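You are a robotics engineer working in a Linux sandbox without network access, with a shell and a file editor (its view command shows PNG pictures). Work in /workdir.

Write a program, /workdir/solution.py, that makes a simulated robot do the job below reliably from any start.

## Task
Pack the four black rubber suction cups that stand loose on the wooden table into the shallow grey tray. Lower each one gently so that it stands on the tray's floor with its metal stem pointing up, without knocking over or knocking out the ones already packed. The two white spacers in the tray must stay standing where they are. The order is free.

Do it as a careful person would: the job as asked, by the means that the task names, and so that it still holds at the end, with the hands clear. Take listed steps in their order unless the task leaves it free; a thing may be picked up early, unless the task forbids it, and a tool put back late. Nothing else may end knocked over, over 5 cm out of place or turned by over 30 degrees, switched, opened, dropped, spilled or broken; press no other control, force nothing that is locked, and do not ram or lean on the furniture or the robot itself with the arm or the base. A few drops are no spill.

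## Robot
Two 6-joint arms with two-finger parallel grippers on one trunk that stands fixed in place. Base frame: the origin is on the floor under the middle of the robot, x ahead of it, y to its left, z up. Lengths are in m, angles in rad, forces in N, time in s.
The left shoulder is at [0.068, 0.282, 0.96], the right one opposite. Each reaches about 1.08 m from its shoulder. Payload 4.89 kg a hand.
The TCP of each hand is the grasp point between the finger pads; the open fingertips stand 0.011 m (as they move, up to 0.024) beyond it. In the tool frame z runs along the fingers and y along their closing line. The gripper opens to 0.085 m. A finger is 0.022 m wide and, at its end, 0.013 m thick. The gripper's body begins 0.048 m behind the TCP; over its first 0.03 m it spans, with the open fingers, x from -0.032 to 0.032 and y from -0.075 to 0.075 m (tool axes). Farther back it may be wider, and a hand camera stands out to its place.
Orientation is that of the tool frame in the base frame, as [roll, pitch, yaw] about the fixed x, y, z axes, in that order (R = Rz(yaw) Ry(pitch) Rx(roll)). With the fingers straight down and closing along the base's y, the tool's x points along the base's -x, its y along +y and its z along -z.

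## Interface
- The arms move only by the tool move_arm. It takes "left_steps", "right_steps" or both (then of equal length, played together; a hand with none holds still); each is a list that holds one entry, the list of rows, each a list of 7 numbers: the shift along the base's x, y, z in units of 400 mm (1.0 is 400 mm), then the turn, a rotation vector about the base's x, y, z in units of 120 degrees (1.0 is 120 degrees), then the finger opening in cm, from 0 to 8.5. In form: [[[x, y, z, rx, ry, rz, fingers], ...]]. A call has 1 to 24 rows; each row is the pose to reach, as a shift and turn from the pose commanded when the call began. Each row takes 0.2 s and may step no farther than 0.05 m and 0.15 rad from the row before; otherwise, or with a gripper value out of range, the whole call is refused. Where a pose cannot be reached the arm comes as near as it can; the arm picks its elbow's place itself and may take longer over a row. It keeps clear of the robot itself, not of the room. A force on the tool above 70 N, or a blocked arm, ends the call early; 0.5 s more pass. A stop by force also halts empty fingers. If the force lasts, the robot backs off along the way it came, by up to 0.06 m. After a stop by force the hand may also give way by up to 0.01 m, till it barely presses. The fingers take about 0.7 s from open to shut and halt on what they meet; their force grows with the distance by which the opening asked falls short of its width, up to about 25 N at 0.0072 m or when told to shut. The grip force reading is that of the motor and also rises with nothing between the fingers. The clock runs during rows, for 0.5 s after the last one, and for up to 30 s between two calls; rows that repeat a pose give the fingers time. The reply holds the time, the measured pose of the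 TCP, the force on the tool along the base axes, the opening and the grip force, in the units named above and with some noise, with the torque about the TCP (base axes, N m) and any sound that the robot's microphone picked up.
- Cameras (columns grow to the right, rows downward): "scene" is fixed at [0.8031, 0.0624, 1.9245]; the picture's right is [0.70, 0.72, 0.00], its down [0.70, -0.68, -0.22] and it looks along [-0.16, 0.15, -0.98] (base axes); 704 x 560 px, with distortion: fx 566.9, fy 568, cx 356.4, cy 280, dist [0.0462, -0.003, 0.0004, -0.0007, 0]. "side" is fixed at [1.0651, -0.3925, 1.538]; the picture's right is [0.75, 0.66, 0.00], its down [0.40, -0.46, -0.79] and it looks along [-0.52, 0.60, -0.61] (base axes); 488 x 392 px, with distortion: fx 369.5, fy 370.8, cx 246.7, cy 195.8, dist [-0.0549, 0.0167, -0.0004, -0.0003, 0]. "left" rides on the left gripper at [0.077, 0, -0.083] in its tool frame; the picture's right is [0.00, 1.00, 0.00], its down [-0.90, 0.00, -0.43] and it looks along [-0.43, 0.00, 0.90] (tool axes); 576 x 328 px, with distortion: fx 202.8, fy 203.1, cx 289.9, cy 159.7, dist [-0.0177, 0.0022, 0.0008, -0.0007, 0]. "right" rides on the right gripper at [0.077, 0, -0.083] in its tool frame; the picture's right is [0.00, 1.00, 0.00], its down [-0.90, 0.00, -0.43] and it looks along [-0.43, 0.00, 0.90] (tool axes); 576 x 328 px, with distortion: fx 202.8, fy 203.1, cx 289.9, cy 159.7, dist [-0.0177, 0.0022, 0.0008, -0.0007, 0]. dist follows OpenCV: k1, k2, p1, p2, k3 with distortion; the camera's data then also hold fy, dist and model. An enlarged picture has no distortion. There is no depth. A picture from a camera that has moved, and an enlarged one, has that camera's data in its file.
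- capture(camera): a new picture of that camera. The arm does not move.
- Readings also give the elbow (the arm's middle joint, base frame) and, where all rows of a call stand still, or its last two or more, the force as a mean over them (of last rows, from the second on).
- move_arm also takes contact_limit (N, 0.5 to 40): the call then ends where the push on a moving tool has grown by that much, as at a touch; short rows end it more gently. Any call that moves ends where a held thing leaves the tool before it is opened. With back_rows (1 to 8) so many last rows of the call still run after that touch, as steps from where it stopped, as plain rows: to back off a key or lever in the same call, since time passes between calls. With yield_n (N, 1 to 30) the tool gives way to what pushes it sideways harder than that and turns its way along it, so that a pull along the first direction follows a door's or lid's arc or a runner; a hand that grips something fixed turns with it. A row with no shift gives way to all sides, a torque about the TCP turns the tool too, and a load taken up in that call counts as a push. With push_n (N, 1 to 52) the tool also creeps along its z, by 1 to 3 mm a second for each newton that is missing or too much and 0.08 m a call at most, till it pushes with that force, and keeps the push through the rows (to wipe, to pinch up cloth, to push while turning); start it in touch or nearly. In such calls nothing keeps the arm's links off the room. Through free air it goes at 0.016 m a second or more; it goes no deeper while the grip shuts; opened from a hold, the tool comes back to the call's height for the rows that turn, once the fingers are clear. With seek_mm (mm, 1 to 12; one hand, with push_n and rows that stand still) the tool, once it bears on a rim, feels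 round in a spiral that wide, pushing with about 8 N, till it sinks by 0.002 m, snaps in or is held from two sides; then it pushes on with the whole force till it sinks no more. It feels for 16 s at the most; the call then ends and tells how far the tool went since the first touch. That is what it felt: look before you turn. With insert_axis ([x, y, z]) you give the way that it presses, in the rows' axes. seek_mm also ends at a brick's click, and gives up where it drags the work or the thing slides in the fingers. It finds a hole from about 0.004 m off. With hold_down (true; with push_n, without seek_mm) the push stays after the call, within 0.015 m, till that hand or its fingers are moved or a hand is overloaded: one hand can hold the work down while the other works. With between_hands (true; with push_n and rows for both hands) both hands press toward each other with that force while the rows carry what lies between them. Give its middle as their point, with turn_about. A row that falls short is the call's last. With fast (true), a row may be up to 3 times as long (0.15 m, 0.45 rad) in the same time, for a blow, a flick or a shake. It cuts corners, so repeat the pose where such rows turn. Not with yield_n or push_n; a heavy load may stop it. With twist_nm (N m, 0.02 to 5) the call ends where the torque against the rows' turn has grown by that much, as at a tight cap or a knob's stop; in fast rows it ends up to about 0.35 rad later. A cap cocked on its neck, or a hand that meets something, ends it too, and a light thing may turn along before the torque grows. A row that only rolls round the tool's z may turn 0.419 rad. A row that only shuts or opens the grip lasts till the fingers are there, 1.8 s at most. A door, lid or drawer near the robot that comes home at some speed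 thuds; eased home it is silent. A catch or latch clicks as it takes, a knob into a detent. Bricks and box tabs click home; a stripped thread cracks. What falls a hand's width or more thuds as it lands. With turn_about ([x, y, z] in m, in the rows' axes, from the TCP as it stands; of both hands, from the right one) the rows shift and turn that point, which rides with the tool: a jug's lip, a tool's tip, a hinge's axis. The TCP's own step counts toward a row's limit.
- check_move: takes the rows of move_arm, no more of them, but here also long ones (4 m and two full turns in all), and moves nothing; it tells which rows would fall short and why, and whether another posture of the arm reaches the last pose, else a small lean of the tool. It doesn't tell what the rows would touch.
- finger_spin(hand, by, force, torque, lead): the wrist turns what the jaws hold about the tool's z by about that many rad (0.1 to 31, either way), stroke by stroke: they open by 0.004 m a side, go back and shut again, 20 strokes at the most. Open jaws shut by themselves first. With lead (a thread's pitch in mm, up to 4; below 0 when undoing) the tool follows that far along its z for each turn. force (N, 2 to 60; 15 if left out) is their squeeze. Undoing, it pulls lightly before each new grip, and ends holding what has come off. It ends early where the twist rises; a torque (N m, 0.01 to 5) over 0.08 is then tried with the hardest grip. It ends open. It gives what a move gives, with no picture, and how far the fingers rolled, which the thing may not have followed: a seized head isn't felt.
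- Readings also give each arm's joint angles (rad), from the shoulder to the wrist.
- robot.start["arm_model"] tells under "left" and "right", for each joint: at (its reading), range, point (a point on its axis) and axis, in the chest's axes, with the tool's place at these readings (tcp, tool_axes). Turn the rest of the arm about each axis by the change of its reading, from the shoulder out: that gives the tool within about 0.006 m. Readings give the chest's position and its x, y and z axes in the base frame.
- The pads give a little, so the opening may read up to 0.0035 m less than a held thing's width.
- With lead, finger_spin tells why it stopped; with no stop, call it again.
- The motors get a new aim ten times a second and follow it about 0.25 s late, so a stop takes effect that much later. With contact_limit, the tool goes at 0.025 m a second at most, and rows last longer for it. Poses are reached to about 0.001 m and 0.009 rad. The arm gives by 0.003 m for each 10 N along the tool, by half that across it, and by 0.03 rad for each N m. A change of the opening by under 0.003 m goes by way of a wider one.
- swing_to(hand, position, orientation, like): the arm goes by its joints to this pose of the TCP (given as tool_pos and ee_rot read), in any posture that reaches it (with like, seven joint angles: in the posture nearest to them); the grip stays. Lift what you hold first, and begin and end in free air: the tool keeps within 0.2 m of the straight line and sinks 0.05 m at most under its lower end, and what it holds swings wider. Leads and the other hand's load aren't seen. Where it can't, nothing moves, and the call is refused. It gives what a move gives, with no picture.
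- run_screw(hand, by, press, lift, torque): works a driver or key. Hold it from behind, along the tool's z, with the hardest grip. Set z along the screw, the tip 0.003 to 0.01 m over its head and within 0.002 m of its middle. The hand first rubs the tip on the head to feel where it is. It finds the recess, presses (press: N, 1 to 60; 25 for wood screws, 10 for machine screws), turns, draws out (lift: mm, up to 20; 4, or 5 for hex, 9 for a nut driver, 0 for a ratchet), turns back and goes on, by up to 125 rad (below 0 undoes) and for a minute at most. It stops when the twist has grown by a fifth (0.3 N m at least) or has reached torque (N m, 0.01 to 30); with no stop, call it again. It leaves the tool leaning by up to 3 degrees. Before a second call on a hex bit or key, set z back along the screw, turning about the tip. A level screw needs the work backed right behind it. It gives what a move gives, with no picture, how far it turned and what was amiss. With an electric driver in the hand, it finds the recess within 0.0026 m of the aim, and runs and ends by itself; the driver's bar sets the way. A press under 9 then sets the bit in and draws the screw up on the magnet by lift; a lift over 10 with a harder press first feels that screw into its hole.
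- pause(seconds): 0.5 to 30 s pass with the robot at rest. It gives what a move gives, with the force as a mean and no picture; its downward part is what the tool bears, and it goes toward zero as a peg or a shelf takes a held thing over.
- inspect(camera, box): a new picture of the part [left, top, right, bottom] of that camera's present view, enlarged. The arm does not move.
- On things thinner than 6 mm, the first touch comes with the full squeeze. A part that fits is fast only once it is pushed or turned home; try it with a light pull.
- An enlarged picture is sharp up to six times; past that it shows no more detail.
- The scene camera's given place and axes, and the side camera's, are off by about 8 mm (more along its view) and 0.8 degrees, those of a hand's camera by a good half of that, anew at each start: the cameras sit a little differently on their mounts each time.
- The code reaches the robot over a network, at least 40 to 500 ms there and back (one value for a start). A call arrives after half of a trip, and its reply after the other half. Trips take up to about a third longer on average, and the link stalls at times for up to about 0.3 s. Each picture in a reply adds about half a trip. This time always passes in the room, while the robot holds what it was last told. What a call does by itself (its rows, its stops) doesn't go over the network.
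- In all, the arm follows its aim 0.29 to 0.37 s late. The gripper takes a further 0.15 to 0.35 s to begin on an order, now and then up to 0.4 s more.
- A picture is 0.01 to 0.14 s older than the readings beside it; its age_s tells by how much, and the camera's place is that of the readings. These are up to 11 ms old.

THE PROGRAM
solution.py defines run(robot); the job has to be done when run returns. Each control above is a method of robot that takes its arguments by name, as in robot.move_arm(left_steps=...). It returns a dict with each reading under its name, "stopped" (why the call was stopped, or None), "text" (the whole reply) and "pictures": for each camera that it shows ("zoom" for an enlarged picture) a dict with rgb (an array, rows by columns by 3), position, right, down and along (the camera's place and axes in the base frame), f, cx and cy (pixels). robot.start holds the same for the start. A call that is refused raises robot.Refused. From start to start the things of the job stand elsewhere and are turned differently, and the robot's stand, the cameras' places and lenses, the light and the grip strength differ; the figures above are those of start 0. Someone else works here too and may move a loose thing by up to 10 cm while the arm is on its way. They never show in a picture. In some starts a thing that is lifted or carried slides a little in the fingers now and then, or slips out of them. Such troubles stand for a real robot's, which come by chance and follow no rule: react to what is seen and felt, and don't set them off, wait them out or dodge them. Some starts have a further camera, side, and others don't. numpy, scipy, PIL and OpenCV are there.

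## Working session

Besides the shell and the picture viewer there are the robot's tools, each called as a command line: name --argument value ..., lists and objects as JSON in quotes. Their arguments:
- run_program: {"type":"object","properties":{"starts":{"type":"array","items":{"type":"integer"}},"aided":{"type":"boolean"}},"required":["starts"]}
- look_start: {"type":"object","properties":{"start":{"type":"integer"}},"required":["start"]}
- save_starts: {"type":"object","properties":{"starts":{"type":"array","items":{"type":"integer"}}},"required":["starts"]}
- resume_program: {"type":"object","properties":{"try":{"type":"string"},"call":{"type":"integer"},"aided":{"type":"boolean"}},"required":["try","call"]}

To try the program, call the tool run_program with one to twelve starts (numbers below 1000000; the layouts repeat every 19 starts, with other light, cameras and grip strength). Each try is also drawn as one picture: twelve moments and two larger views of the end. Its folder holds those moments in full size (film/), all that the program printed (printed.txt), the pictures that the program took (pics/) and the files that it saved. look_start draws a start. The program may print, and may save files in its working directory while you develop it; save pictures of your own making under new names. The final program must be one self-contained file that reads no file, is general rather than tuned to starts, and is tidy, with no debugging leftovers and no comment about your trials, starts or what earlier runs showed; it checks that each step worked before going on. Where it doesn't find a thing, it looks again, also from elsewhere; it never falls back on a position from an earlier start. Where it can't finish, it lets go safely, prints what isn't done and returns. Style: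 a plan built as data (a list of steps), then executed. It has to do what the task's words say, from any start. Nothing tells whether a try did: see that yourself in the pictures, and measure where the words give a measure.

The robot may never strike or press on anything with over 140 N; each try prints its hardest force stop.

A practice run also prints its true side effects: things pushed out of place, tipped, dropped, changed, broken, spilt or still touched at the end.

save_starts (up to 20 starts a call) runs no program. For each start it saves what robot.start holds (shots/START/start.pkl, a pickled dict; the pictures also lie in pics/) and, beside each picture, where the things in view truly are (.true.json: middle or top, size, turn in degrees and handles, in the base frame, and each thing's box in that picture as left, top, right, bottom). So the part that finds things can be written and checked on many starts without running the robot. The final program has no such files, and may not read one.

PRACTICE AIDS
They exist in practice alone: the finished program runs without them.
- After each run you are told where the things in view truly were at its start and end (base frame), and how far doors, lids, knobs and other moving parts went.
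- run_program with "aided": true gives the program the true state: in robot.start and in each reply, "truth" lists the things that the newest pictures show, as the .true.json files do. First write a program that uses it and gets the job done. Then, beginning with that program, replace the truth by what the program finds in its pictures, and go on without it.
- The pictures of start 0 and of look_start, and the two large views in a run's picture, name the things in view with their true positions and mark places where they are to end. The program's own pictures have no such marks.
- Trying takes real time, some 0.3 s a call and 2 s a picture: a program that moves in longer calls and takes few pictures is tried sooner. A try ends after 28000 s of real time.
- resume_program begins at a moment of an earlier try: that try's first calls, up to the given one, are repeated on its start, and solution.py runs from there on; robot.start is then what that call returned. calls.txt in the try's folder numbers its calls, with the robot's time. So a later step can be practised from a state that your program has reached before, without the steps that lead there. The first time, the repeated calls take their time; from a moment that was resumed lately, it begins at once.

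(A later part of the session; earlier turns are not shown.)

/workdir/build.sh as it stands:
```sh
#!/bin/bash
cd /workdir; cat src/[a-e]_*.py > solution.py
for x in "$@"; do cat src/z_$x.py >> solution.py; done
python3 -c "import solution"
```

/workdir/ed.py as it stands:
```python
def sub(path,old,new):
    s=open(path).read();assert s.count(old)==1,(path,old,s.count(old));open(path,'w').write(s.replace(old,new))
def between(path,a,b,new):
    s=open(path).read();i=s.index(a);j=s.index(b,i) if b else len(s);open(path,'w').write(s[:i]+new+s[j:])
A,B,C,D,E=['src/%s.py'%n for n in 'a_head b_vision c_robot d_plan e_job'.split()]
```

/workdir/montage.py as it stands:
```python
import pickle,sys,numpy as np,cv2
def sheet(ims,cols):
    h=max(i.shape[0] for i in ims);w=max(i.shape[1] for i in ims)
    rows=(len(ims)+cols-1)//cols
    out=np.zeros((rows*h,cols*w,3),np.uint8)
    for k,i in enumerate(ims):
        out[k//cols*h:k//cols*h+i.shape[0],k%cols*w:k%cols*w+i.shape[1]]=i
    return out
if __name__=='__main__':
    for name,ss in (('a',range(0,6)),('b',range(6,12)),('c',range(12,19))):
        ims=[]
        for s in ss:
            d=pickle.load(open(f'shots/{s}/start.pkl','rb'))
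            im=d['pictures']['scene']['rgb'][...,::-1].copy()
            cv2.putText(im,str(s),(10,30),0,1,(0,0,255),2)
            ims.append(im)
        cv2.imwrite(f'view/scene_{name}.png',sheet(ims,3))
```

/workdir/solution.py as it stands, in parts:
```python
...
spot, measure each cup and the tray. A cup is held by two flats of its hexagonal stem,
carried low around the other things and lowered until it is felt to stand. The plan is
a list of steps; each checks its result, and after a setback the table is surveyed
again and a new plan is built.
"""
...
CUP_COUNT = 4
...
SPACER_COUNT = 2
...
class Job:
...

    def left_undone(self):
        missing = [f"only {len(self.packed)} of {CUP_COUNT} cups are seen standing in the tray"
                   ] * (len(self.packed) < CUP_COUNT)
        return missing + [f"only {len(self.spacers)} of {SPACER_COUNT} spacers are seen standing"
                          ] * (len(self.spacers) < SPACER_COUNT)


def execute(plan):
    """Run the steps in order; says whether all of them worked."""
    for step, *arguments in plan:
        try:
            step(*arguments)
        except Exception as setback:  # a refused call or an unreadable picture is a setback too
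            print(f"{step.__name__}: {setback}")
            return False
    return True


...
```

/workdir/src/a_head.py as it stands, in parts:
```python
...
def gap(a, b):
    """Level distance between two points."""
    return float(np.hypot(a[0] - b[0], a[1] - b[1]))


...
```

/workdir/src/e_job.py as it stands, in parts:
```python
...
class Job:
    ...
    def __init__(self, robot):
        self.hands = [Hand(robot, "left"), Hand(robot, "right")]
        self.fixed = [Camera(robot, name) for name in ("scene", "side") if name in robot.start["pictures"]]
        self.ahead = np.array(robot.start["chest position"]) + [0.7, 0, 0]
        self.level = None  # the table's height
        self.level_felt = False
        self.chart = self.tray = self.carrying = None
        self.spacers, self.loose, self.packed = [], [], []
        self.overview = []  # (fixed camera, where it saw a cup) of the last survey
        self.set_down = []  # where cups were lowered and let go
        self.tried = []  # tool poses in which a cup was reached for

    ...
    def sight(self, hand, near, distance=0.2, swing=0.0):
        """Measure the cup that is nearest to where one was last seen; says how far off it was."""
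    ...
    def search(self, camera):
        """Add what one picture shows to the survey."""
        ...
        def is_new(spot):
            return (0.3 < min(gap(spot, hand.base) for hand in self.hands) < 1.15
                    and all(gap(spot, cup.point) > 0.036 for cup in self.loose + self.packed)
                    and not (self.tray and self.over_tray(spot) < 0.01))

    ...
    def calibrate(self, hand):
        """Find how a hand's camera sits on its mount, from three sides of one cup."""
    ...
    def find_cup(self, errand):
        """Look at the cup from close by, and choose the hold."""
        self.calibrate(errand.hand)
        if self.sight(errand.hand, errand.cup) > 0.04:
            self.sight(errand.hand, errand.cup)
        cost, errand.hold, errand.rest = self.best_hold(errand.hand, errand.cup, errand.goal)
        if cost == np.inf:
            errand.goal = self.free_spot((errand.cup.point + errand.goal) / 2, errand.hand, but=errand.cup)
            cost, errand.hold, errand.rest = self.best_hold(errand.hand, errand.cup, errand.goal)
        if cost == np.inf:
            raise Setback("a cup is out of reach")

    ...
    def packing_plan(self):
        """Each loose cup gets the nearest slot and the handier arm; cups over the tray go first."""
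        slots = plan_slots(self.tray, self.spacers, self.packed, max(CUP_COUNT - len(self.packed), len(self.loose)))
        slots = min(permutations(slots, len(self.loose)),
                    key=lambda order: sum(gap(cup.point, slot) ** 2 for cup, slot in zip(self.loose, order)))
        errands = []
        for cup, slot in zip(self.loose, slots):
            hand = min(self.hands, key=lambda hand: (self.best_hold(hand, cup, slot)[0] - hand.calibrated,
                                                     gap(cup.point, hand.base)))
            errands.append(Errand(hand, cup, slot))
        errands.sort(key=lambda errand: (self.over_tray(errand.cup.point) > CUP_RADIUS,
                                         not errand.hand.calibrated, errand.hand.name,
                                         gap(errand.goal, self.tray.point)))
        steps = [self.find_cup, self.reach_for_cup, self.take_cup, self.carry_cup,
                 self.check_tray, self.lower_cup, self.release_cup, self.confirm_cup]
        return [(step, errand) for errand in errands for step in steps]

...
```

```bash
cd /workdir && grep -B9 -A3 "^find_cup:" runs/016_start8/trace.txt | cut -c1-230; echo ------; grep -B14 -A2 "^inspect_tray:" runs/016_start17/trace.txt | cut -c1-250; echo -----; grep -B4 -A12 "stopped in row 21" runs/016_start1/trace.txt | cut -c1-200
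```

```text
confirm_cup clock 91.2 cpu 0.3 right [722.3, -173.6, 1017.1] w25.7 F[-0.3, 0.0, -0.9]
    measure right [486.5, 87.3, 920.0] -> None q0.00
    measure right [496.5, 173.3, 920.0] -> None q0.04
    measure right [526.5, 97.3, 920.0] -> None q0.04
    measure right [528.5, 233.3, 920.0] -> None q0.14
    measure right [436.5, 109.3, 920.0] -> None q0.00
    measure right [514.5, 211.3, 920.0] -> None q0.03
    measure right [518.5, 241.3, 920.0] -> None q0.01
find_cup clock 114.2 cpu 11.6 right [558.5, 104.8, 1053.0] w29.9 F[0.4, -0.2, -0.1]
find_cup: a cup is no longer where it was seen
    measure scene [734.0, -142.2, 920.0] -> [731.7, -137.1, 932.8] t0.7 y2 q0.97
    measure scene [842.0, 229.8, 920.0] -> [843.0, 225.1, 923.6] t0.4 y48 q1.00
    measure scene [352.0, 237.8, 920.0] -> None q0.16
------
DROP no fixed cameras
    measure left [878.2, 227.9, 960.1] -> [909.3, 243.4, 921.3] t1.2 y58 q1.00
    measure left [822.2, 235.9, 960.1] -> [843.1, 251.7, 920.4] t0.9 y52 q1.00
survey clock 15.1 cpu 5.2 level 0.9208 tray [802.9, -98.3, 920.8] 90.1 spacers [] loose [[909.3, 243.4], [842.7, 251.4]] packed 0
    measure right [836.7, 243.4, 920.8] -> [839.6, 246.1, 925.2] t0.6 y52 q1.00
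    measure right [837.6, 248.1, 920.8] -> [838.7, 247.9, 925.2] t0.7 y50 q1.00
    measure right [840.7, 243.9, 920.8] -> [841.3, 245.2, 925.2] t0.8 y50 q1.00
feel_level clock 48.6 cpu 0.0 right [809.4, 118.7, 1012.3] w7.7 F[0.2, -0.5, -0.2] level 0.9208 tray [802.9, -98.3, 920.8] 90.1 spacers [] loose [[909.3, 243.4], [841.3, 245.2]] packed 0
calibrate clock 48.6 cpu 1.6 right [809.4, 118.7, 1012.3] w7.7 F[0.2, -0.5, -0.2] mount [0.0, 0.0, 0.0, 0.0, 0.0, 0.0]
inspect_tray clock 48.6 cpu 1.6 level 0.9208 tray [802.9, -98.3, 920.8] 90.1 spacers [] loose [[909.3, 243.4], [841.3, 245.2]] packed 0
inspect_tray: the right hand fell short of its goal
    measure left [904.2, 239.9, 920.8] -> [909.2, 243.3, 922.1] t1.0 y58 q1.00
    measure left [838.2, 247.9, 920.8] -> [843.0, 251.5, 921.5] t1.0 y56 q1.00
-----
reach_for_cup clock 227.6 cpu 0.4 right [836.3, -427.5, 963.6] w30.6 F[-0.7, -0.7, -0.4] err [-0.4, -0.6, 0.4]
take_cup clock 229.7 cpu 0.0 right [836.2, -427.3, 964.1] w10.4 F[0.1, -0.7, 0.9]
    route [[837, -427, 955], [747, -304, 955], [701, -225, 955], [694, -183, 955], [722, -165, 955], [783, -161, 955]] max z 0.955
carry_cup clock 237.4 cpu 0.3 right [777.3, -161.5, 999.3] w0.0 F[1.2, 0.3, -0.5]
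carry_cup: stopped in row 21 (right hand): the held thing left the tool; the commanded pose is now the measured one
    measure scene [778.1, -190.0, 920.0] -> [780.9, -191.3, 924.3] t0.3 y20 q1.00
    measure scene [818.1, -120.0, 920.0] -> [819.2, -121.8, 924.6] t0.4 y22 q1.00
    measure scene [780.1, -82.0, 920.0] -> [782.4, -82.7, 925.0] t0.4 y26 q1.00
    measure scene [586.1, 340.0, 920.0] -> None q0.35
    measure scene [588.1, 392.0, 920.0] -> None q0.00
    measure side [592.1, -72.0, 920.0] -> None q0.27
survey clock 245.6 cpu 9.1 level 0.9200 tray [802.2, -134.2, 920.0] 89.4 spacers [[823.4, -51.7], [774.4, -220.7]] loose [[782.1, -192.0], [820.6, -122.2], [783.8, -83.0]] packed 0
    measure right [815.1, -124.6, 924.0] -> [820.8, -124.0, 923.4] t0.7 y26 q1.00
    measure right [779.1, -192.6, 924.0] -> [782.8, -193.8, 923.8] t0.5 y18 q1.00
    measure right [779.1, -86.6, 924.0] -> [784.0, -84.9, 922.6] t0.4 y26 q1.00
inspect_tray clock 260.7 cpu 1.3 level 0.9200 tray [801.1, -136.6, 920.0] 89.9 spacers [[824.1, -52.6], [773.1, -222.6]] loose [[782.8, -193.8]] packed 2
packing_plan clock 260.7 cpu 1.2
```

```bash
cd /workdir && grep -E "^(survey|inspect_tray|find_cup|confirm_cup)" runs/016_start8/trace.txt | cut -c1-250 | head -12; ls runs/016_start8/pics | grep -v zoom | grep png | tr '\n' ' '; python3 -c "
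import cv2,glob
from montage import sheet
ims=[]
L=sorted(glob.glob('runs/016_start8/pics/*_right.png'))[7:11]
for p in L:
    im=cv2.imread(p);cv2.putText(im,p[-14:],(10,30),0,1,(0,0,255),2);ims.append(im)
cv2.imwrite('view/m.png',sheet(ims,2))"
```

```text
survey clock 5.5 cpu 8.3 level 0.9222 tray [750.9, -133.0, 922.2] 90.3 spacers [] loose [[748.0, -356.6], [843.4, 224.4], [590.5, 107.3], [600.3, 73.6]] packed 0
inspect_tray clock 47.3 cpu 2.6 level 0.9200 tray [749.6, -149.8, 920.0] 89.8 spacers [[774.6, -64.8], [723.6, -234.8]] loose [[747.8, -386.6], [843.4, 224.4], [590.5, 107.3], [600.3, 73.6]] packed 0
find_cup clock 56.7 cpu 0.8 right [628.5, 99.0, 1032.6] w29.9 F[0.0, 0.1, -0.6] w10 slant 0 lean 20 goal [731.5, -170.4, 924.0] stretch 0.731 0.679
confirm_cup clock 91.2 cpu 0.3 right [722.3, -173.6, 1017.1] w25.7 F[-0.3, 0.0, -0.9]
find_cup clock 114.2 cpu 11.6 right [558.5, 104.8, 1053.0] w29.9 F[0.4, -0.2, -0.1]
find_cup: a cup is no longer where it was seen
survey clock 123.7 cpu 9.8 level 0.9200 tray [753.2, -134.6, 920.0] 91.5 spacers [[774.6, -64.8], [723.6, -234.8]] loose [[734.5, -149.4], [844.1, 223.1]] packed 0
inspect_tray clock 139.5 cpu 1.1 level 0.9200 tray [749.4, -149.7, 920.0] 89.8 spacers [[774.4, -64.7], [723.4, -234.7]] loose [[844.1, 223.1]] packed 1
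find_cup clock 166.1 cpu 2.3 left [856.2, 199.8, 1038.0] w29.8 F[0.1, -0.2, -0.4] w10 slant 0 lean 10 goal [731.3, -91.7, 924.0] stretch 0.842 0.889
confirm_cup clock 198.3 cpu 0.2 left [728.5, -90.1, 1017.1] w25.9 F[0.8, -0.9, 0.6]
survey clock 203.7 cpu 6.9 level 0.9200 tray [753.0, -134.7, 920.0] 91.4 spacers [[774.4, -64.7], [723.4, -234.7]] loose [[734.5, -149.3], [735.1, -72.2]] packed 0
inspect_tray clock 216.5 cpu 1.0 level 0.9200 tray [749.5, -149.9, 920.0] 89.7 spacers [[774.5, -64.9], [723.5, -234.9]] loose [] packed 2
000_left.png 000_right.png 000_scene.png 000_side.png 004_scene.png 009_side.png 014_right.png 017_right.png 022_right.png 032_right.png 035_right.png 048_right.png 058_right.png 060_right.png 064_right.png 070_right.png 075_scene.png 079_side.png 084_right.png 089_left.png 093_left.png 096_left.png 100_left.png 112_left.png 120_scene.png 124_side.png 128_right.png 133_left.png 136_left.png 138_left.png 141_left.png 145_right.png 149_right.png 159_right.png 167_right.png 179_right.png 187_scene.png 193_right.png 
```

View /workdir/view/m.png

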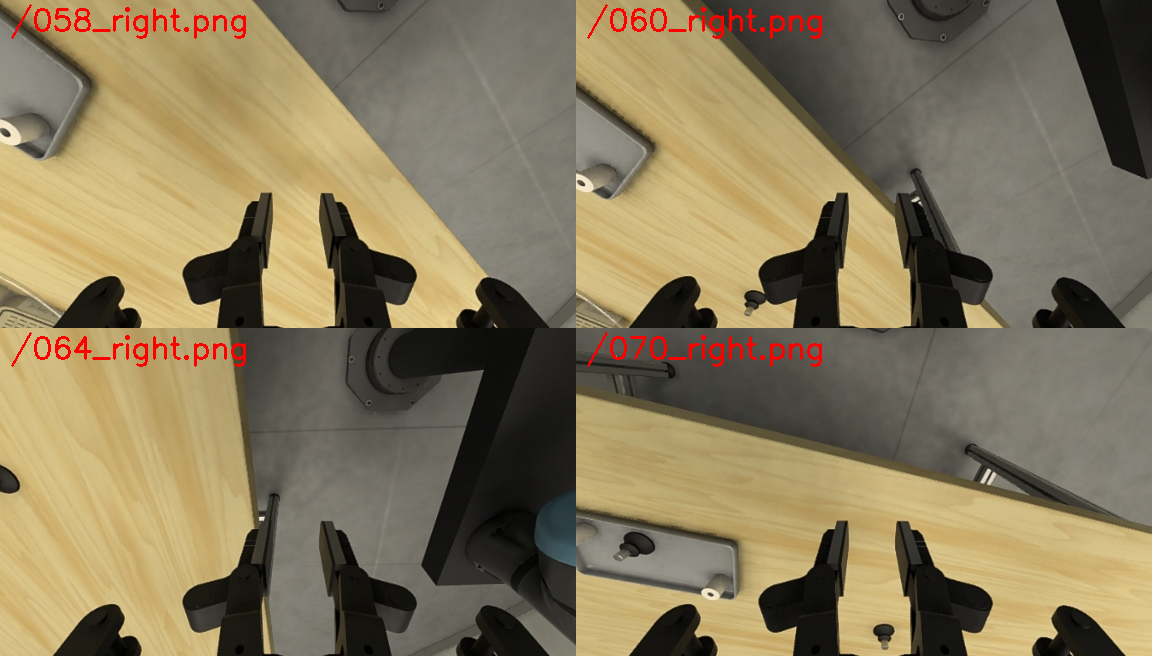

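```bash
cd /workdir && python3 - <<'EOF'
from ed import *
sub(E,"all(gap(spot, cup.point) > 0.036 for cup in self.loose + self.packed)","all(gap(spot, cup.point) > 0.055 for cup in self.loose + self.packed)")
sub(E,"""        self.tried = []  #""","""        self.sought = []  # where errands began
        self.tried = []  #""")
sub(E,"""        self.calibrate(errand.hand)
        if self.sight(""","""        self.sought.append(errand.cup.point)
        self.calibrate(errand.hand)
        if self.sight(""")
sub(E,'''        """Each loose cup gets the nearest slot and the handier arm; cups over the tray go first."""''',
'''        """Each loose cup gets the nearest slot and the handier arm.

        Cups over the tray go first, and those that were gone for in vain go last.
        """''')
sub(E,"""                                         not errand.hand.calibrated, errand.hand.name,
""","""                                         sum(gap(errand.cup.point, spot) < 0.01 for spot in self.sought),
                                         not errand.hand.calibrated, errand.hand.name,
""")
EOF
./build.sh dev; awk 'length>120{print FILENAME": "FNR": "length}' src/[a-e]_*.py
```

```text
(no output)
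```

run_program --starts '[43,44,45,46,47,48,49,50,51,52,53,54]'

```text
start 43: the program ran to its end; ended at 244 s after 113 calls; force stops 0; side effects: none; picture: runs/017_start43/film.png
truly, at the start (base frame, m): spare suction cup middle [0.582, 0.158, 0.934], turned -32.0 degrees; seal tray top [0.7, -0.072, 0.924], turned -90.0 degrees; spare suction cup middle [0.821, 0.026, 0.934], turned 10.0 degrees; spare suction cup middle [0.694, -0.478, 0.934], turned 78.0 degrees; spare suction cup middle [0.67, -0.248, 0.934], turned -156.0 degrees; white nylon spacer middle [0.725, 0.013, 0.936], turned -90.0 degrees; white nylon spacer middle [0.675, -0.157, 0.936], turned -90.0 degrees; brass thumb nut middle [0.68, -0.392, 0.928], turned -90.0 degrees; grey seal tray middle [0.7, -0.072, 0.927], turned -90.0 degrees
truly, at the end (base frame, m): spare suction cup middle [0.683, -0.016, 0.938], turned -57.0 degrees; seal tray top [0.7, -0.072, 0.924], turned -90.0 degrees; spare suction cup middle [0.72, -0.054, 0.938], turned -2.0 degrees; spare suction cup middle [0.719, -0.132, 0.938], turned 113.0 degrees; spare suction cup middle [0.682, -0.095, 0.938], turned -124.0 degrees; white nylon spacer middle [0.725, 0.013, 0.936], turned -90.0 degrees; white nylon spacer middle [0.675, -0.157, 0.936], turned -90.0 degrees; brass thumb nut middle [0.68, -0.392, 0.928], turned -90.0 degrees
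truly, parts that move: roller wheel turns from 0 (shut) to 360 (open) degrees: 0 at the start, 0 to 0 on the way, 0 at the end
All four cups stand in the tray.

start 44: the program ran to its end; ended at 313 s after 147 calls; force stops 0; side effects: none; picture: runs/017_start44/film.png
truly, at the start (base frame, m): spare suction cup middle [0.643, 0.027, 0.934], turned -86.0 degrees; seal tray top [0.8, -0.124, 0.924], turned -90.0 degrees; spare suction cup middle [0.716, 0.134, 0.934], turned -87.0 degrees; spare suction cup middle [0.62, -0.402, 0.934], turned 162.0 degrees; spare suction cup middle [0.872, -0.553, 0.934], turned -35.0 degrees; white nylon spacer middle [0.825, -0.039, 0.936], turned -90.0 degrees; white nylon spacer middle [0.775, -0.209, 0.936], turned -90.0 degrees; brass thumb nut middle [0.78, -0.444, 0.928], turned -90.0 degrees; grey seal tray middle [0.8, -0.124, 0.927], turned -90.0 degrees
truly, at the end (base frame, m): spare suction cup middle [0.82, -0.109, 0.938], turned -127.0 degrees; seal tray top [0.8, -0.124, 0.924], turned -90.0 degrees; spare suction cup middle [0.784, -0.071, 0.938], turned -125.0 degrees; spare suction cup middle [0.783, -0.148, 0.938], turned 170.0 degrees; spare suction cup middle [0.821, -0.188, 0.938], turned -12.0 degrees; white nylon spacer middle [0.825, -0.039, 0.936], turned -90.0 degrees; white nylon spacer middle [0.775, -0.209, 0.936], turned -90.0 degrees
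check_tray: a packed cup was moved
All four cups stand in the tray.

start 45: the program ran to its end; ended at 238 s after 109 calls; force stops 0; side effects: none; picture: runs/017_start45/film.png
truly, at the start (base frame, m): spare suction cup middle [0.869, 0.433, 0.934], turned 25.0 degrees; seal tray top [0.75, 0.124, 0.924], turned -90.0 degrees; spare suction cup middle [0.701, 0.517, 0.934], turned -21.0 degrees; spare suction cup middle [0.79, -0.048, 0.934], turned 80.0 degrees; spare suction cup middle [0.664, -0.279, 0.934], turned 175.0 degrees; white nylon spacer middle [0.775, 0.209, 0.936], turned -90.0 degrees; white nylon spacer middle [0.725, 0.039, 0.936], turned -90.0 degrees; brass thumb nut middle [0.73, -0.196, 0.928], turned -90.0 degrees; grey seal tray middle [0.75, 0.124, 0.927], turned -90.0 degrees
truly, at the end (base frame, m): spare suction cup middle [0.769, 0.141, 0.938], turned 8.0 degrees; seal tray top [0.75, 0.124, 0.924], turned -90.0 degrees; spare suction cup middle [0.732, 0.179, 0.938], turned -34.0 degrees; spare suction cup middle [0.732, 0.102, 0.938], turned 64.0 degrees; spare suction cup middle [0.769, 0.065, 0.938], turned -162.0 degrees; white nylon spacer middle [0.775, 0.209, 0.936], turned -90.0 degrees; white nylon spacer middle [0.725, 0.039, 0.936], turned -90.0 degrees
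truly, parts that move: roller wheel turns from 0 (shut) to 360 (open) degrees: 0 at the start, 0 to 0 on the way, 0 at the end
All four cups stand in the tray.

start 46: the program ran to its end; ended at 249 s after 118 calls; force stops 0; side effects: none; picture: runs/017_start46/film.png
truly, at the start (base frame, m): spare suction cup middle [0.84, 0.204, 0.934], turned -44.0 degrees; seal tray top [0.75, -0.15, 0.924], turned -90.0 degrees; spare suction cup middle [0.587, 0.083, 0.934], turned -57.0 degrees; spare suction cup middle [0.735, -0.581, 0.934], turned -118.0 degrees; spare suction cup middle [0.748, -0.387, 0.934], turned -47.0 degrees; white nylon spacer middle [0.775, -0.065, 0.936], turned -90.0 degrees; white nylon spacer middle [0.725, -0.235, 0.936], turned -90.0 degrees; brass thumb nut middle [0.73, -0.47, 0.928], turned -90.0 degrees; grey seal tray middle [0.75, -0.15, 0.927], turned -90.0 degrees
truly, at the end (base frame, m): spare suction cup middle [0.768, -0.131, 0.938], turned -69.0 degrees; seal tray top [0.75, -0.15, 0.924], turned -90.0 degrees; spare suction cup middle [0.731, -0.092, 0.938], turned -64.0 degrees; spare suction cup middle [0.767, -0.21, 0.938], turned -74.0 degrees; spare suction cup middle [0.731, -0.17, 0.938], turned -9.0 degrees; white nylon spacer middle [0.775, -0.065, 0.936], turned -90.0 degrees; white nylon spacer middle [0.725, -0.235, 0.936], turned -90.0 degrees; brass thumb nut middle [0.73, -0.47, 0.928], turned -90.0 degrees
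truly, parts that move: roller wheel turns from 0 (shut) to 360 (open) degrees: 0 at the start, 0 to 0 on the way, 0 at the end
All four cups stand in the tray.

start 47: the program ran to its end; ended at 212 s after 120 calls; force stops 0; side effects: none; picture: runs/017_start47/film.png
truly, at the start (base frame, m): spare suction cup middle [0.765, 0.397, 0.934], turned 70.0 degrees; seal tray top [0.75, 0.088, 0.924], turned -90.0 degrees; spare suction cup middle [0.592, 0.301, 0.934], turned 138.0 degrees; spare suction cup middle [0.849, -0.063, 0.934], turned 70.0 degrees; spare suction cup middle [0.85, 0.006, 0.934], turned 113.0 degrees; white nylon spacer middle [0.775, 0.173, 0.936], turned -90.0 degrees; white nylon spacer middle [0.725, 0.003, 0.936], turned -90.0 degrees; brass thumb nut middle [0.73, -0.232, 0.928], turned -90.0 degrees; grey seal tray middle [0.75, 0.088, 0.927], turned -90.0 degrees
truly, at the end (base frame, m): spare suction cup middle [0.77, 0.103, 0.938], turned 66.0 degrees; seal tray top [0.75, 0.088, 0.924], turned -90.0 degrees; spare suction cup middle [0.732, 0.142, 0.938], turned 143.0 degrees; spare suction cup middle [0.769, 0.026, 0.938], turned 62.0 degrees; spare suction cup middle [0.732, 0.065, 0.938], turned 128.0 degrees; white nylon spacer middle [0.775, 0.173, 0.936], turned -90.0 degrees; white nylon spacer middle [0.725, 0.003, 0.936], turned -90.0 degrees
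truly, parts that move: roller wheel turns from 0 (shut) to 360 (open) degrees: 0 at the start, 0 to 0 on the way, 0 at the end
All four cups stand in the tray.

start 48: the program ran to its end; ended at 213 s after 108 calls; force stops 0; side effects: none; picture: runs/017_start48/film.png
truly, at the start (base frame, m): spare suction cup middle [0.894, 0.409, 0.934], turned 151.0 degrees; seal tray top [0.75, 0.2, 0.924], turned -90.0 degrees; spare suction cup middle [0.658, 0.216, 0.934], turned 168.0 degrees; spare suction cup middle [0.871, -0.038, 0.934], turned -159.0 degrees; spare suction cup middle [0.762, -0.025, 0.934], turned 28.0 degrees; white nylon spacer middle [0.775, 0.285, 0.936], turned -90.0 degrees; white nylon spacer middle [0.725, 0.115, 0.936], turned -90.0 degrees; grey seal tray middle [0.75, 0.2, 0.927], turned -90.0 degrees
truly, at the end (base frame, m): spare suction cup middle [0.769, 0.22, 0.938], turned 135.0 degrees; seal tray top [0.75, 0.2, 0.924], turned -90.0 degrees; spare suction cup middle [0.732, 0.258, 0.938], turned -164.0 degrees; spare suction cup middle [0.77, 0.142, 0.938], turned -157.0 degrees; spare suction cup middle [0.733, 0.179, 0.938], turned 70.0 degrees; white nylon spacer middle [0.775, 0.285, 0.936], turned -90.0 degrees; white nylon spacer middle [0.725, 0.115, 0.936], turned -90.0 degrees
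truly, parts that move: roller wheel turns from 0 (shut) to 360 (open) degrees: 0 at the start, 0 to 0 on the way, 0 at the end
All four cups stand in the tray.

start 49: the program ran to its end; ended at 219 s after 107 calls; force stops 0; side effects: none; picture: runs/017_start49/film.png
truly, at the start (base frame, m): spare suction cup middle [0.608, 0.334, 0.934], turned -66.0 degrees; seal tray top [0.75, 0.234, 0.924], turned -90.0 degrees; spare suction cup middle [0.859, 0.292, 0.934], turned 128.0 degrees; spare suction cup middle [0.825, -0.055, 0.934], turned 133.0 degrees; spare suction cup middle [0.855, 0.123, 0.934], turned 13.0 degrees; white nylon spacer middle [0.775, 0.319, 0.936], turned -90.0 degrees; white nylon spacer middle [0.725, 0.149, 0.936], turned -90.0 degrees; brass thumb nut middle [0.73, -0.086, 0.928], turned -90.0 degrees; grey seal tray middle [0.75, 0.234, 0.927], turned -90.0 degrees
truly, at the end (base frame, m): spare suction cup middle [0.733, 0.289, 0.938], turned -41.0 degrees; seal tray top [0.75, 0.234, 0.924], turned -90.0 degrees; spare suction cup middle [0.77, 0.25, 0.938], turned 136.0 degrees; spare suction cup middle [0.77, 0.172, 0.938], turned 131.0 degrees; spare suction cup middle [0.733, 0.212, 0.938], turned 13.0 degrees; white nylon spacer middle [0.775, 0.319, 0.936], turned -90.0 degrees; white nylon spacer middle [0.725, 0.149, 0.936], turned -90.0 degrees
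truly, parts that move: roller wheel turns from 0 (shut) to 360 (open) degrees: 0 at the start, 0 to 0 on the way, 0 at the end
All four cups stand in the tray.

start 50: the program ran to its end; ended at 214 s after 108 calls; force stops 0; side effects: none; picture: runs/017_start50/film.png
truly, at the start (base frame, m): spare suction cup middle [0.683, 0.515, 0.934], turned -116.0 degrees; seal tray top [0.7, 0.112, 0.924], turned -90.0 degrees; spare suction cup middle [0.811, 0.343, 0.934], turned 6.0 degrees; spare suction cup middle [0.584, 0.031, 0.934], turned -159.0 degrees; spare suction cup middle [0.768, -0.158, 0.934], turned -92.0 degrees; white nylon spacer middle [0.725, 0.197, 0.936], turned -90.0 degrees; white nylon spacer middle [0.675, 0.027, 0.936], turned -90.0 degrees; brass thumb nut middle [0.68, -0.208, 0.928], turned -90.0 degrees; grey seal tray middle [0.7, 0.112, 0.927], turned -90.0 degrees; roller wheel middle [0.83, 0.55, 0.936], turned to 0.0 degrees (shut 0.0, open 360.0); seam roller middle [0.838, 0.638, 0.934], turned -90.0 degrees
truly, at the end (base frame, m): spare suction cup middle [0.682, 0.17, 0.938], turned -172.0 degrees; seal tray top [0.7, 0.112, 0.924], turned -90.0 degrees; spare suction cup middle [0.719, 0.132, 0.938], turned 6.0 degrees; spare suction cup middle [0.683, 0.092, 0.938], turned -177.0 degrees; spare suction cup middle [0.717, 0.052, 0.938], turned -44.0 degrees; white nylon spacer middle [0.725, 0.197, 0.936], turned -90.0 degrees; white nylon spacer middle [0.676, 0.027, 0.936], turned -90.0 degrees
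truly, parts that move: roller wheel turns from 0 (shut) to 360 (open) degrees: 0 at the start, 0 to 0 on the way, 0 at the end
All four cups stand in the tray.

start 51: the program ran to its end; ended at 230 s after 105 calls; force stops 0; side effects: none; picture: runs/017_start51/film.png
truly, at the start (base frame, m): spare suction cup middle [0.598, 0.07, 0.934], turned 42.0 degrees; seal tray top [0.75, 0.063, 0.924], turned -90.0 degrees; spare suction cup middle [0.893, 0.446, 0.934], turned -111.0 degrees; spare suction cup middle [0.57, -0.277, 0.934], turned -83.0 degrees; spare suction cup middle [0.613, -0.134, 0.934], turned -94.0 degrees; white nylon spacer middle [0.775, 0.148, 0.936], turned -90.0 degrees; white nylon spacer middle [0.725, -0.022, 0.936], turned -90.0 degrees; grey seal tray middle [0.75, 0.063, 0.927], turned -90.0 degrees
truly, at the end (base frame, m): spare suction cup middle [0.769, 0.078, 0.938], turned 64.0 degrees; seal tray top [0.75, 0.064, 0.924], turned -90.0 degrees; spare suction cup middle [0.733, 0.116, 0.938], turned -100.0 degrees; spare suction cup middle [0.769, -0.001, 0.938], turned -46.0 degrees; spare suction cup middle [0.733, 0.038, 0.938], turned -60.0 degrees; white nylon spacer middle [0.775, 0.149, 0.936], turned -90.0 degrees; white nylon spacer middle [0.725, -0.021, 0.936], turned -90.0 degrees
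truly, parts that move: roller wheel turns from 0 (shut) to 360 (open) degrees: 0 at the start, 0 to 0 on the way, 0 at the end
All four cups stand in the tray.

start 52: the program ran to its end; ended at 244 s after 136 calls; force stops 0; side effects: none; picture: runs/017_start52/film.png
truly, at the start (base frame, m): spare suction cup middle [0.762, 0.377, 0.934], turned -140.0 degrees; seal tray top [0.77, 0.0, 0.924], turned -90.0 degrees; spare suction cup middle [0.772, 0.191, 0.934], turned -109.0 degrees; spare suction cup middle [0.669, -0.308, 0.934], turned -45.0 degrees; spare suction cup middle [0.9, -0.012, 0.934], turned 61.0 degrees; white nylon spacer middle [0.795, 0.085, 0.936], turned -90.0 degrees; white nylon spacer middle [0.745, -0.085, 0.936], turned -90.0 degrees; grey seal tray middle [0.77, 0.0, 0.927], turned -90.0 degrees; brass thumb nut middle [0.75, -0.32, 0.928], turned -90.0 degrees
truly, at the end (base frame, m): spare suction cup middle [0.754, 0.051, 0.938], turned -162.0 degrees; seal tray top [0.771, 0.0, 0.924], turned -90.0 degrees; spare suction cup middle [0.79, 0.012, 0.938], turned -119.0 degrees; spare suction cup middle [0.756, -0.029, 0.938], turned -1.0 degrees; spare suction cup middle [0.793, -0.065, 0.938], turned 56.0 degrees; white nylon spacer middle [0.796, 0.085, 0.936], turned -90.0 degrees; white nylon spacer middle [0.746, -0.085, 0.936], turned -90.0 degrees
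truly, parts that move: roller wheel turns from 0 (shut) to 360 (open) degrees: 0 at the start, 0 to 0 on the way, 0 at the end
reach_for_cup: the cup is not seen where it was
All four cups stand in the tray.

start 53: the program ran to its end; ended at 191 s after 104 calls; force stops 0; side effects: none; picture: runs/017_start53/film.png
truly, at the start (base frame, m): spare suction cup middle [0.675, 0.057, 0.934], turned -38.0 degrees; seal tray top [0.7, -0.095, 0.924], turned -90.0 degrees; spare suction cup middle [0.66, 0.188, 0.934], turned 94.0 degrees; spare suction cup middle [0.67, -0.283, 0.934], turned -60.0 degrees; spare suction cup middle [0.54, -0.26, 0.934], turned 68.0 degrees; white nylon spacer middle [0.725, -0.01, 0.936], turned -90.0 degrees; white nylon spacer middle [0.675, -0.18, 0.936], turned -90.0 degrees; brass thumb nut middle [0.68, -0.415, 0.928], turned -90.0 degrees; grey seal tray middle [0.7, -0.095, 0.927], turned -90.0 degrees
truly, at the end (base frame, m): spare suction cup middle [0.719, -0.078, 0.938], turned -63.0 degrees; seal tray top [0.7, -0.095, 0.924], turned -90.0 degrees; spare suction cup middle [0.682, -0.038, 0.938], turned 61.0 degrees; spare suction cup middle [0.719, -0.154, 0.938], turned -66.0 degrees; spare suction cup middle [0.682, -0.117, 0.938], turned 57.0 degrees; white nylon spacer middle [0.725, -0.01, 0.936], turned -90.0 degrees; white nylon spacer middle [0.675, -0.18, 0.936], turned -90.0 degrees; brass thumb nut middle [0.68, -0.415, 0.928], turned -90.0 degrees
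All four cups stand in the tray.

start 54: the program ran to its end; ended at 209 s after 112 calls; force stops 0; side effects: none; picture: runs/017_start54/film.png
truly, at the start (base frame, m): spare suction cup middle [0.779, 0.175, 0.934], turned -168.0 degrees; seal tray top [0.75, -0.243, 0.924], turned -90.0 degrees; spare suction cup middle [0.743, 0.112, 0.934], turned 104.0 degrees; spare suction cup middle [0.623, -0.6, 0.934], turned 20.0 degrees; spare suction cup middle [0.808, -0.511, 0.934], turned 136.0 degrees; white nylon spacer middle [0.775, -0.158, 0.936], turned -90.0 degrees; white nylon spacer middle [0.725, -0.328, 0.936], turned -90.0 degrees; brass thumb nut middle [0.73, -0.563, 0.928], turned -90.0 degrees; grey seal tray middle [0.75, -0.243, 0.927], turned -90.0 degrees
truly, at the end (base frame, m): spare suction cup middle [0.733, -0.184, 0.938], turned 168.0 degrees; seal tray top [0.75, -0.243, 0.924], turned -90.0 degrees; spare suction cup middle [0.77, -0.224, 0.938], turned 107.0 degrees; spare suction cup middle [0.733, -0.263, 0.938], turned 42.0 degrees; spare suction cup middle [0.769, -0.302, 0.938], turned 160.0 degrees; white nylon spacer middle [0.775, -0.158, 0.936], turned -90.0 degrees; white nylon spacer middle [0.725, -0.328, 0.936], turned -90.0 degrees
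truly, parts that move: roller wheel turns from 0 (shut) to 360 (open) degrees: 0 at the start, 0 to 0 on the way, 0 at the end
All four cups stand in the tray.
```

```bash
cd /workdir && grep -A14 "^check_tray:" runs/017_start44/trace.txt | grep -E "inspect_tray|measure (left|right)" | cut -c1-230; grep -B1 "^confirm_cup" runs/017_start44/trace.txt | grep measure | cut -c1-120; python3 - <<'EOF'
import re,glob,numpy as np
Q=[];T=[];ZE=[]
for f in sorted(glob.glob('runs/01[247]_*/trace.txt')):
    L=open(f).read().split('\n')
    for i,l in enumerate(L):
        m=re.search(r'measure (\w+) .*-> \[.*\] t([\d.]+) y\d+ q([\d.]+)',l)
        if m: Q.append((float(m.group(3)),m.group(1),f[5:16]));T.append((float(m.group(2)),m.group(1),f[5:16]))
        m=re.search(r'^lower_cup clock.*err \[(.*)\]',l)
        if m: ZE.append(eval(m.group(1))[2])
print(len(Q),sorted(Q)[:6]);print(sorted(T)[-6:]);print(np.sort(ZE)[[0,1,2,-12,-11,-10,-9,-8,-7,-6,-5,-4,-3,-2,-1]])
print([ (f[5:16],l[:90]) for f in sorted(glob.glob('runs/01[247]_*/trace.txt')) for l in open(f) if '-> None' in l])
EOF
grep -h -i "hardest\|force" runs/017_start44/printed.txt | head -3; ls runs/01[247]_*/pics/000_side.png | wc -l
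```

```text
    measure right [789.4, -69.5, 924.0] -> [792.8, -66.6, 924.3] t0.3 y26 q1.00
    measure right [779.4, -149.5, 924.0] -> [783.5, -148.6, 924.3] t0.6 y20 q1.00
inspect_tray clock 180.3 cpu 1.4 level 0.9200 tray [801.4, -125.5, 920.0] 90.2 spacers [[823.4, -40.5], [774.4, -209.5]] loose [[873.3, -565.3], [683.3, -162.0], [792.8, -66.6]] packed 1
    measure right [819.6, -108.8, 924.0] -> [819.4, -109.1, 925.4] t1.3 y22 q1.00
    measure right [783.9, -148.4, 924.0] -> [783.0, -148.5, 925.5] t1.2 y20 q1.00
    measure right [819.5, -109.6, 924.0] -> [819.7, -109.8, 925.3] t1.3 y20 q1.00
    measure right [782.8, -71.3, 924.0] -> [783.1, -70.7, 925.3] t1.2 y24 q1.00
    measure right [820.1, -187.3, 924.0] -> [820.3, -188.1, 925.4] t1.2 y16 q1.00
1343 [(0.88, 'left', '017_start48'), (0.89, 'left', '012_start29'), (0.9, 'left', '012_start29'), (0.9, 'right', '017_start52'), (0.9, 'right', '017_start53'), (0.91, 'left', '012_start23')]
[(1.5, 'scene', '017_start48'), (1.6, 'left', '012_start19'), (1.6, 'left', '017_start45'), (1.6, 'right', '014_start33'), (1.7, 'right', '014_start34'), (1.7, 'right', '014_start34')]
[-0.6 -0.4 -0.4  2.6  2.9  3.2  3.2  4.3  4.4  5.   5.   5.4  6.2 17.4
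 28.3]
[('012_start20', '    measure right [790.3, -372.7, 914.3] -> None q0.00\n'), ('012_start23', '    measure left [823.9, 373.8, 920.0] -> None q0.00\n'), ('012_start25', '    measure right [642.8, 27.6, 920.1] -> None q0.00\n'), ('012_start29', '    measure left [892.9, 408.3, 920.2] -> None q0.00\n'), ('014_start34', '    measure scene [312.0, -594.0, 960.1] -> None q0.00\n'), ('014_start34', '    measure right [539.8, -259.9, 920.2] -> None q0.00\n'), ('014_start39', '    measure right [836.9, -427.3, 920.0] -> None q0.00\n'), ('014_start40', '    measure right [624.7, -139.9, 920.3] -> None q0.00\n'), ('014_start41', '    measure left [860.2, 268.1, 920.0] -> None q0.00\n'), ('017_start46', '    measure scene [334.1, 603.9, 960.0] -> None q0.00\n'), ('017_start52', '    measure left [898.9, -11.3, 920.1] -> None q0.00\n'), ('017_start52', '    measure scene [311.9, -583.9, 920.1] -> None q0.00\n')]
36
```

```bash
cd /workdir && python3 - <<'EOF'
from ed import *
sub(A,"""carried low around the other things and lowered until it is felt to stand. The plan is
a list of steps;""","""carried low around the other things and lowered until it is felt to stand. Each plan is
a list of steps;""")
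sub(A,"a list of steps; each checks its result, and after a setback the table is surveyed\nagain and a new plan is built.",
      "a list of steps that check their results; after a setback the table is surveyed again\nand a new plan is built.")
sub(E,"Cups over the tray go first, and those that were gone for in vain go last.","Cups over the tray go first, and those whose errands have failed go last.")
between(E,"    def left_undone(self):","def execute(plan):",'''    def left_undone(self):
        counts = [(self.packed, CUP_COUNT, "cups"), (self.spacers, SPACER_COUNT, "spacers")]
        return [f"only {len(seen)} of {count} {name} are seen standing in the tray"
                for seen, count, name in counts if len(seen) < count]


''')
EOF
./build.sh; cp -r src src_v3; cp solution.py final_v3.py; head -17 solution.py; tail -78 solution.py; awk 'length>120' solution.py; grep -nE "open\(|pickle|json|truth" solution.py
```

```text
"""Pack four suction cups into the tray, stems up.

The fixed cameras give a rough map of the table. The hand cameras, calibrated on the
spot, measure each cup and the tray. A cup is held by two flats of its hexagonal stem,
carried low around the other things and lowered until it is felt to stand. Each plan is
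a list of steps that check their results; after a setback the table is surveyed again
and a new plan is built.
"""
from copy import copy
from dataclasses import dataclass
from itertools import permutations, product

import cv2
import numpy as np
from scipy import ndimage
from scipy.optimize import least_squares, minimize
from scipy.spatial import cKDTree

    # Plans: lists of (step, its arguments).

    def parking_plan(self):
        return [(self.park, hand) for hand in self.hands]

    def survey_plan(self):
        return self.parking_plan() + [(self.survey,), (self.inspect_tray,), (self.seek_missing_cups,)]

    def packing_plan(self):
        """Each loose cup gets the nearest slot and the handier arm.

        Cups over the tray go first, and those whose errands have failed go last.
        """
        slots = plan_slots(self.tray, self.spacers, self.packed, max(CUP_COUNT - len(self.packed), len(self.loose)))
        slots = min(permutations(slots, len(self.loose)),
                    key=lambda order: sum(gap(cup.point, slot) ** 2 for cup, slot in zip(self.loose, order)))
        errands = []
        for cup, slot in zip(self.loose, slots):
            hand = min(self.hands, key=lambda hand: (self.best_hold(hand, cup, slot)[0] - hand.calibrated,
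                                                     gap(cup.point, hand.base)))
            errands.append(Errand(hand, cup, slot))
        errands.sort(key=lambda errand: (self.over_tray(errand.cup.point) > CUP_RADIUS,
                                         sum(gap(errand.cup.point, spot) < 0.01 for spot in self.sought),
                                         not errand.hand.calibrated, errand.hand.name,
                                         gap(errand.goal, self.tray.point)))
        steps = [self.find_cup, self.reach_for_cup, self.take_cup, self.carry_cup,
                 self.check_tray, self.lower_cup, self.release_cup, self.confirm_cup]
        return [(step, errand) for errand in errands for step in steps]

    def closing_plan(self):
        return self.parking_plan() + [(self.confirm_overview,)]

    def rescue_plan(self):
        """After a setback: a cup that is still held is set down on the table."""
        errand = self.carrying
        if errand is None:
            return []
        if not self.holds_cup(errand):
            return [(self.let_go, errand)]
        return [(step, errand) for step in (self.divert, self.carry_cup, self.lower_cup, self.release_cup)]

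    def left_undone(self):
        counts = [(self.packed, CUP_COUNT, "cups"), (self.spacers, SPACER_COUNT, "spacers")]
        return [f"only {len(seen)} of {count} {name} are seen standing in the tray"
                for seen, count, name in counts if len(seen) < count]


def execute(plan):
    """Run the steps in order; says whether all of them worked."""
    for step, *arguments in plan:
        try:
            step(*arguments)
        except Exception as setback:  # a refused call or an unreadable picture is a setback too
            print(f"{step.__name__}: {setback}")
            return False
    return True


def run(robot):
    job, failed_surveys = Job(robot), 0
    for _ in range(ROUNDS):
        if not execute(job.survey_plan()):
            failed_surveys += 1
            if failed_surveys == MOST_FAILED_SURVEYS:
                break
        elif job.loose:
            failed_surveys = 0
            execute(job.packing_plan())
            for _ in range(2):
                execute(job.rescue_plan())
            if job.carrying:
                execute([(job.let_go, job.carrying)])
        elif execute(job.closing_plan()):
            break
    execute(job.parking_plan())
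    undone = job.left_undone()
    print("Not done: " + "; ".join(undone) if undone else "All four cups stand in the tray.")
```

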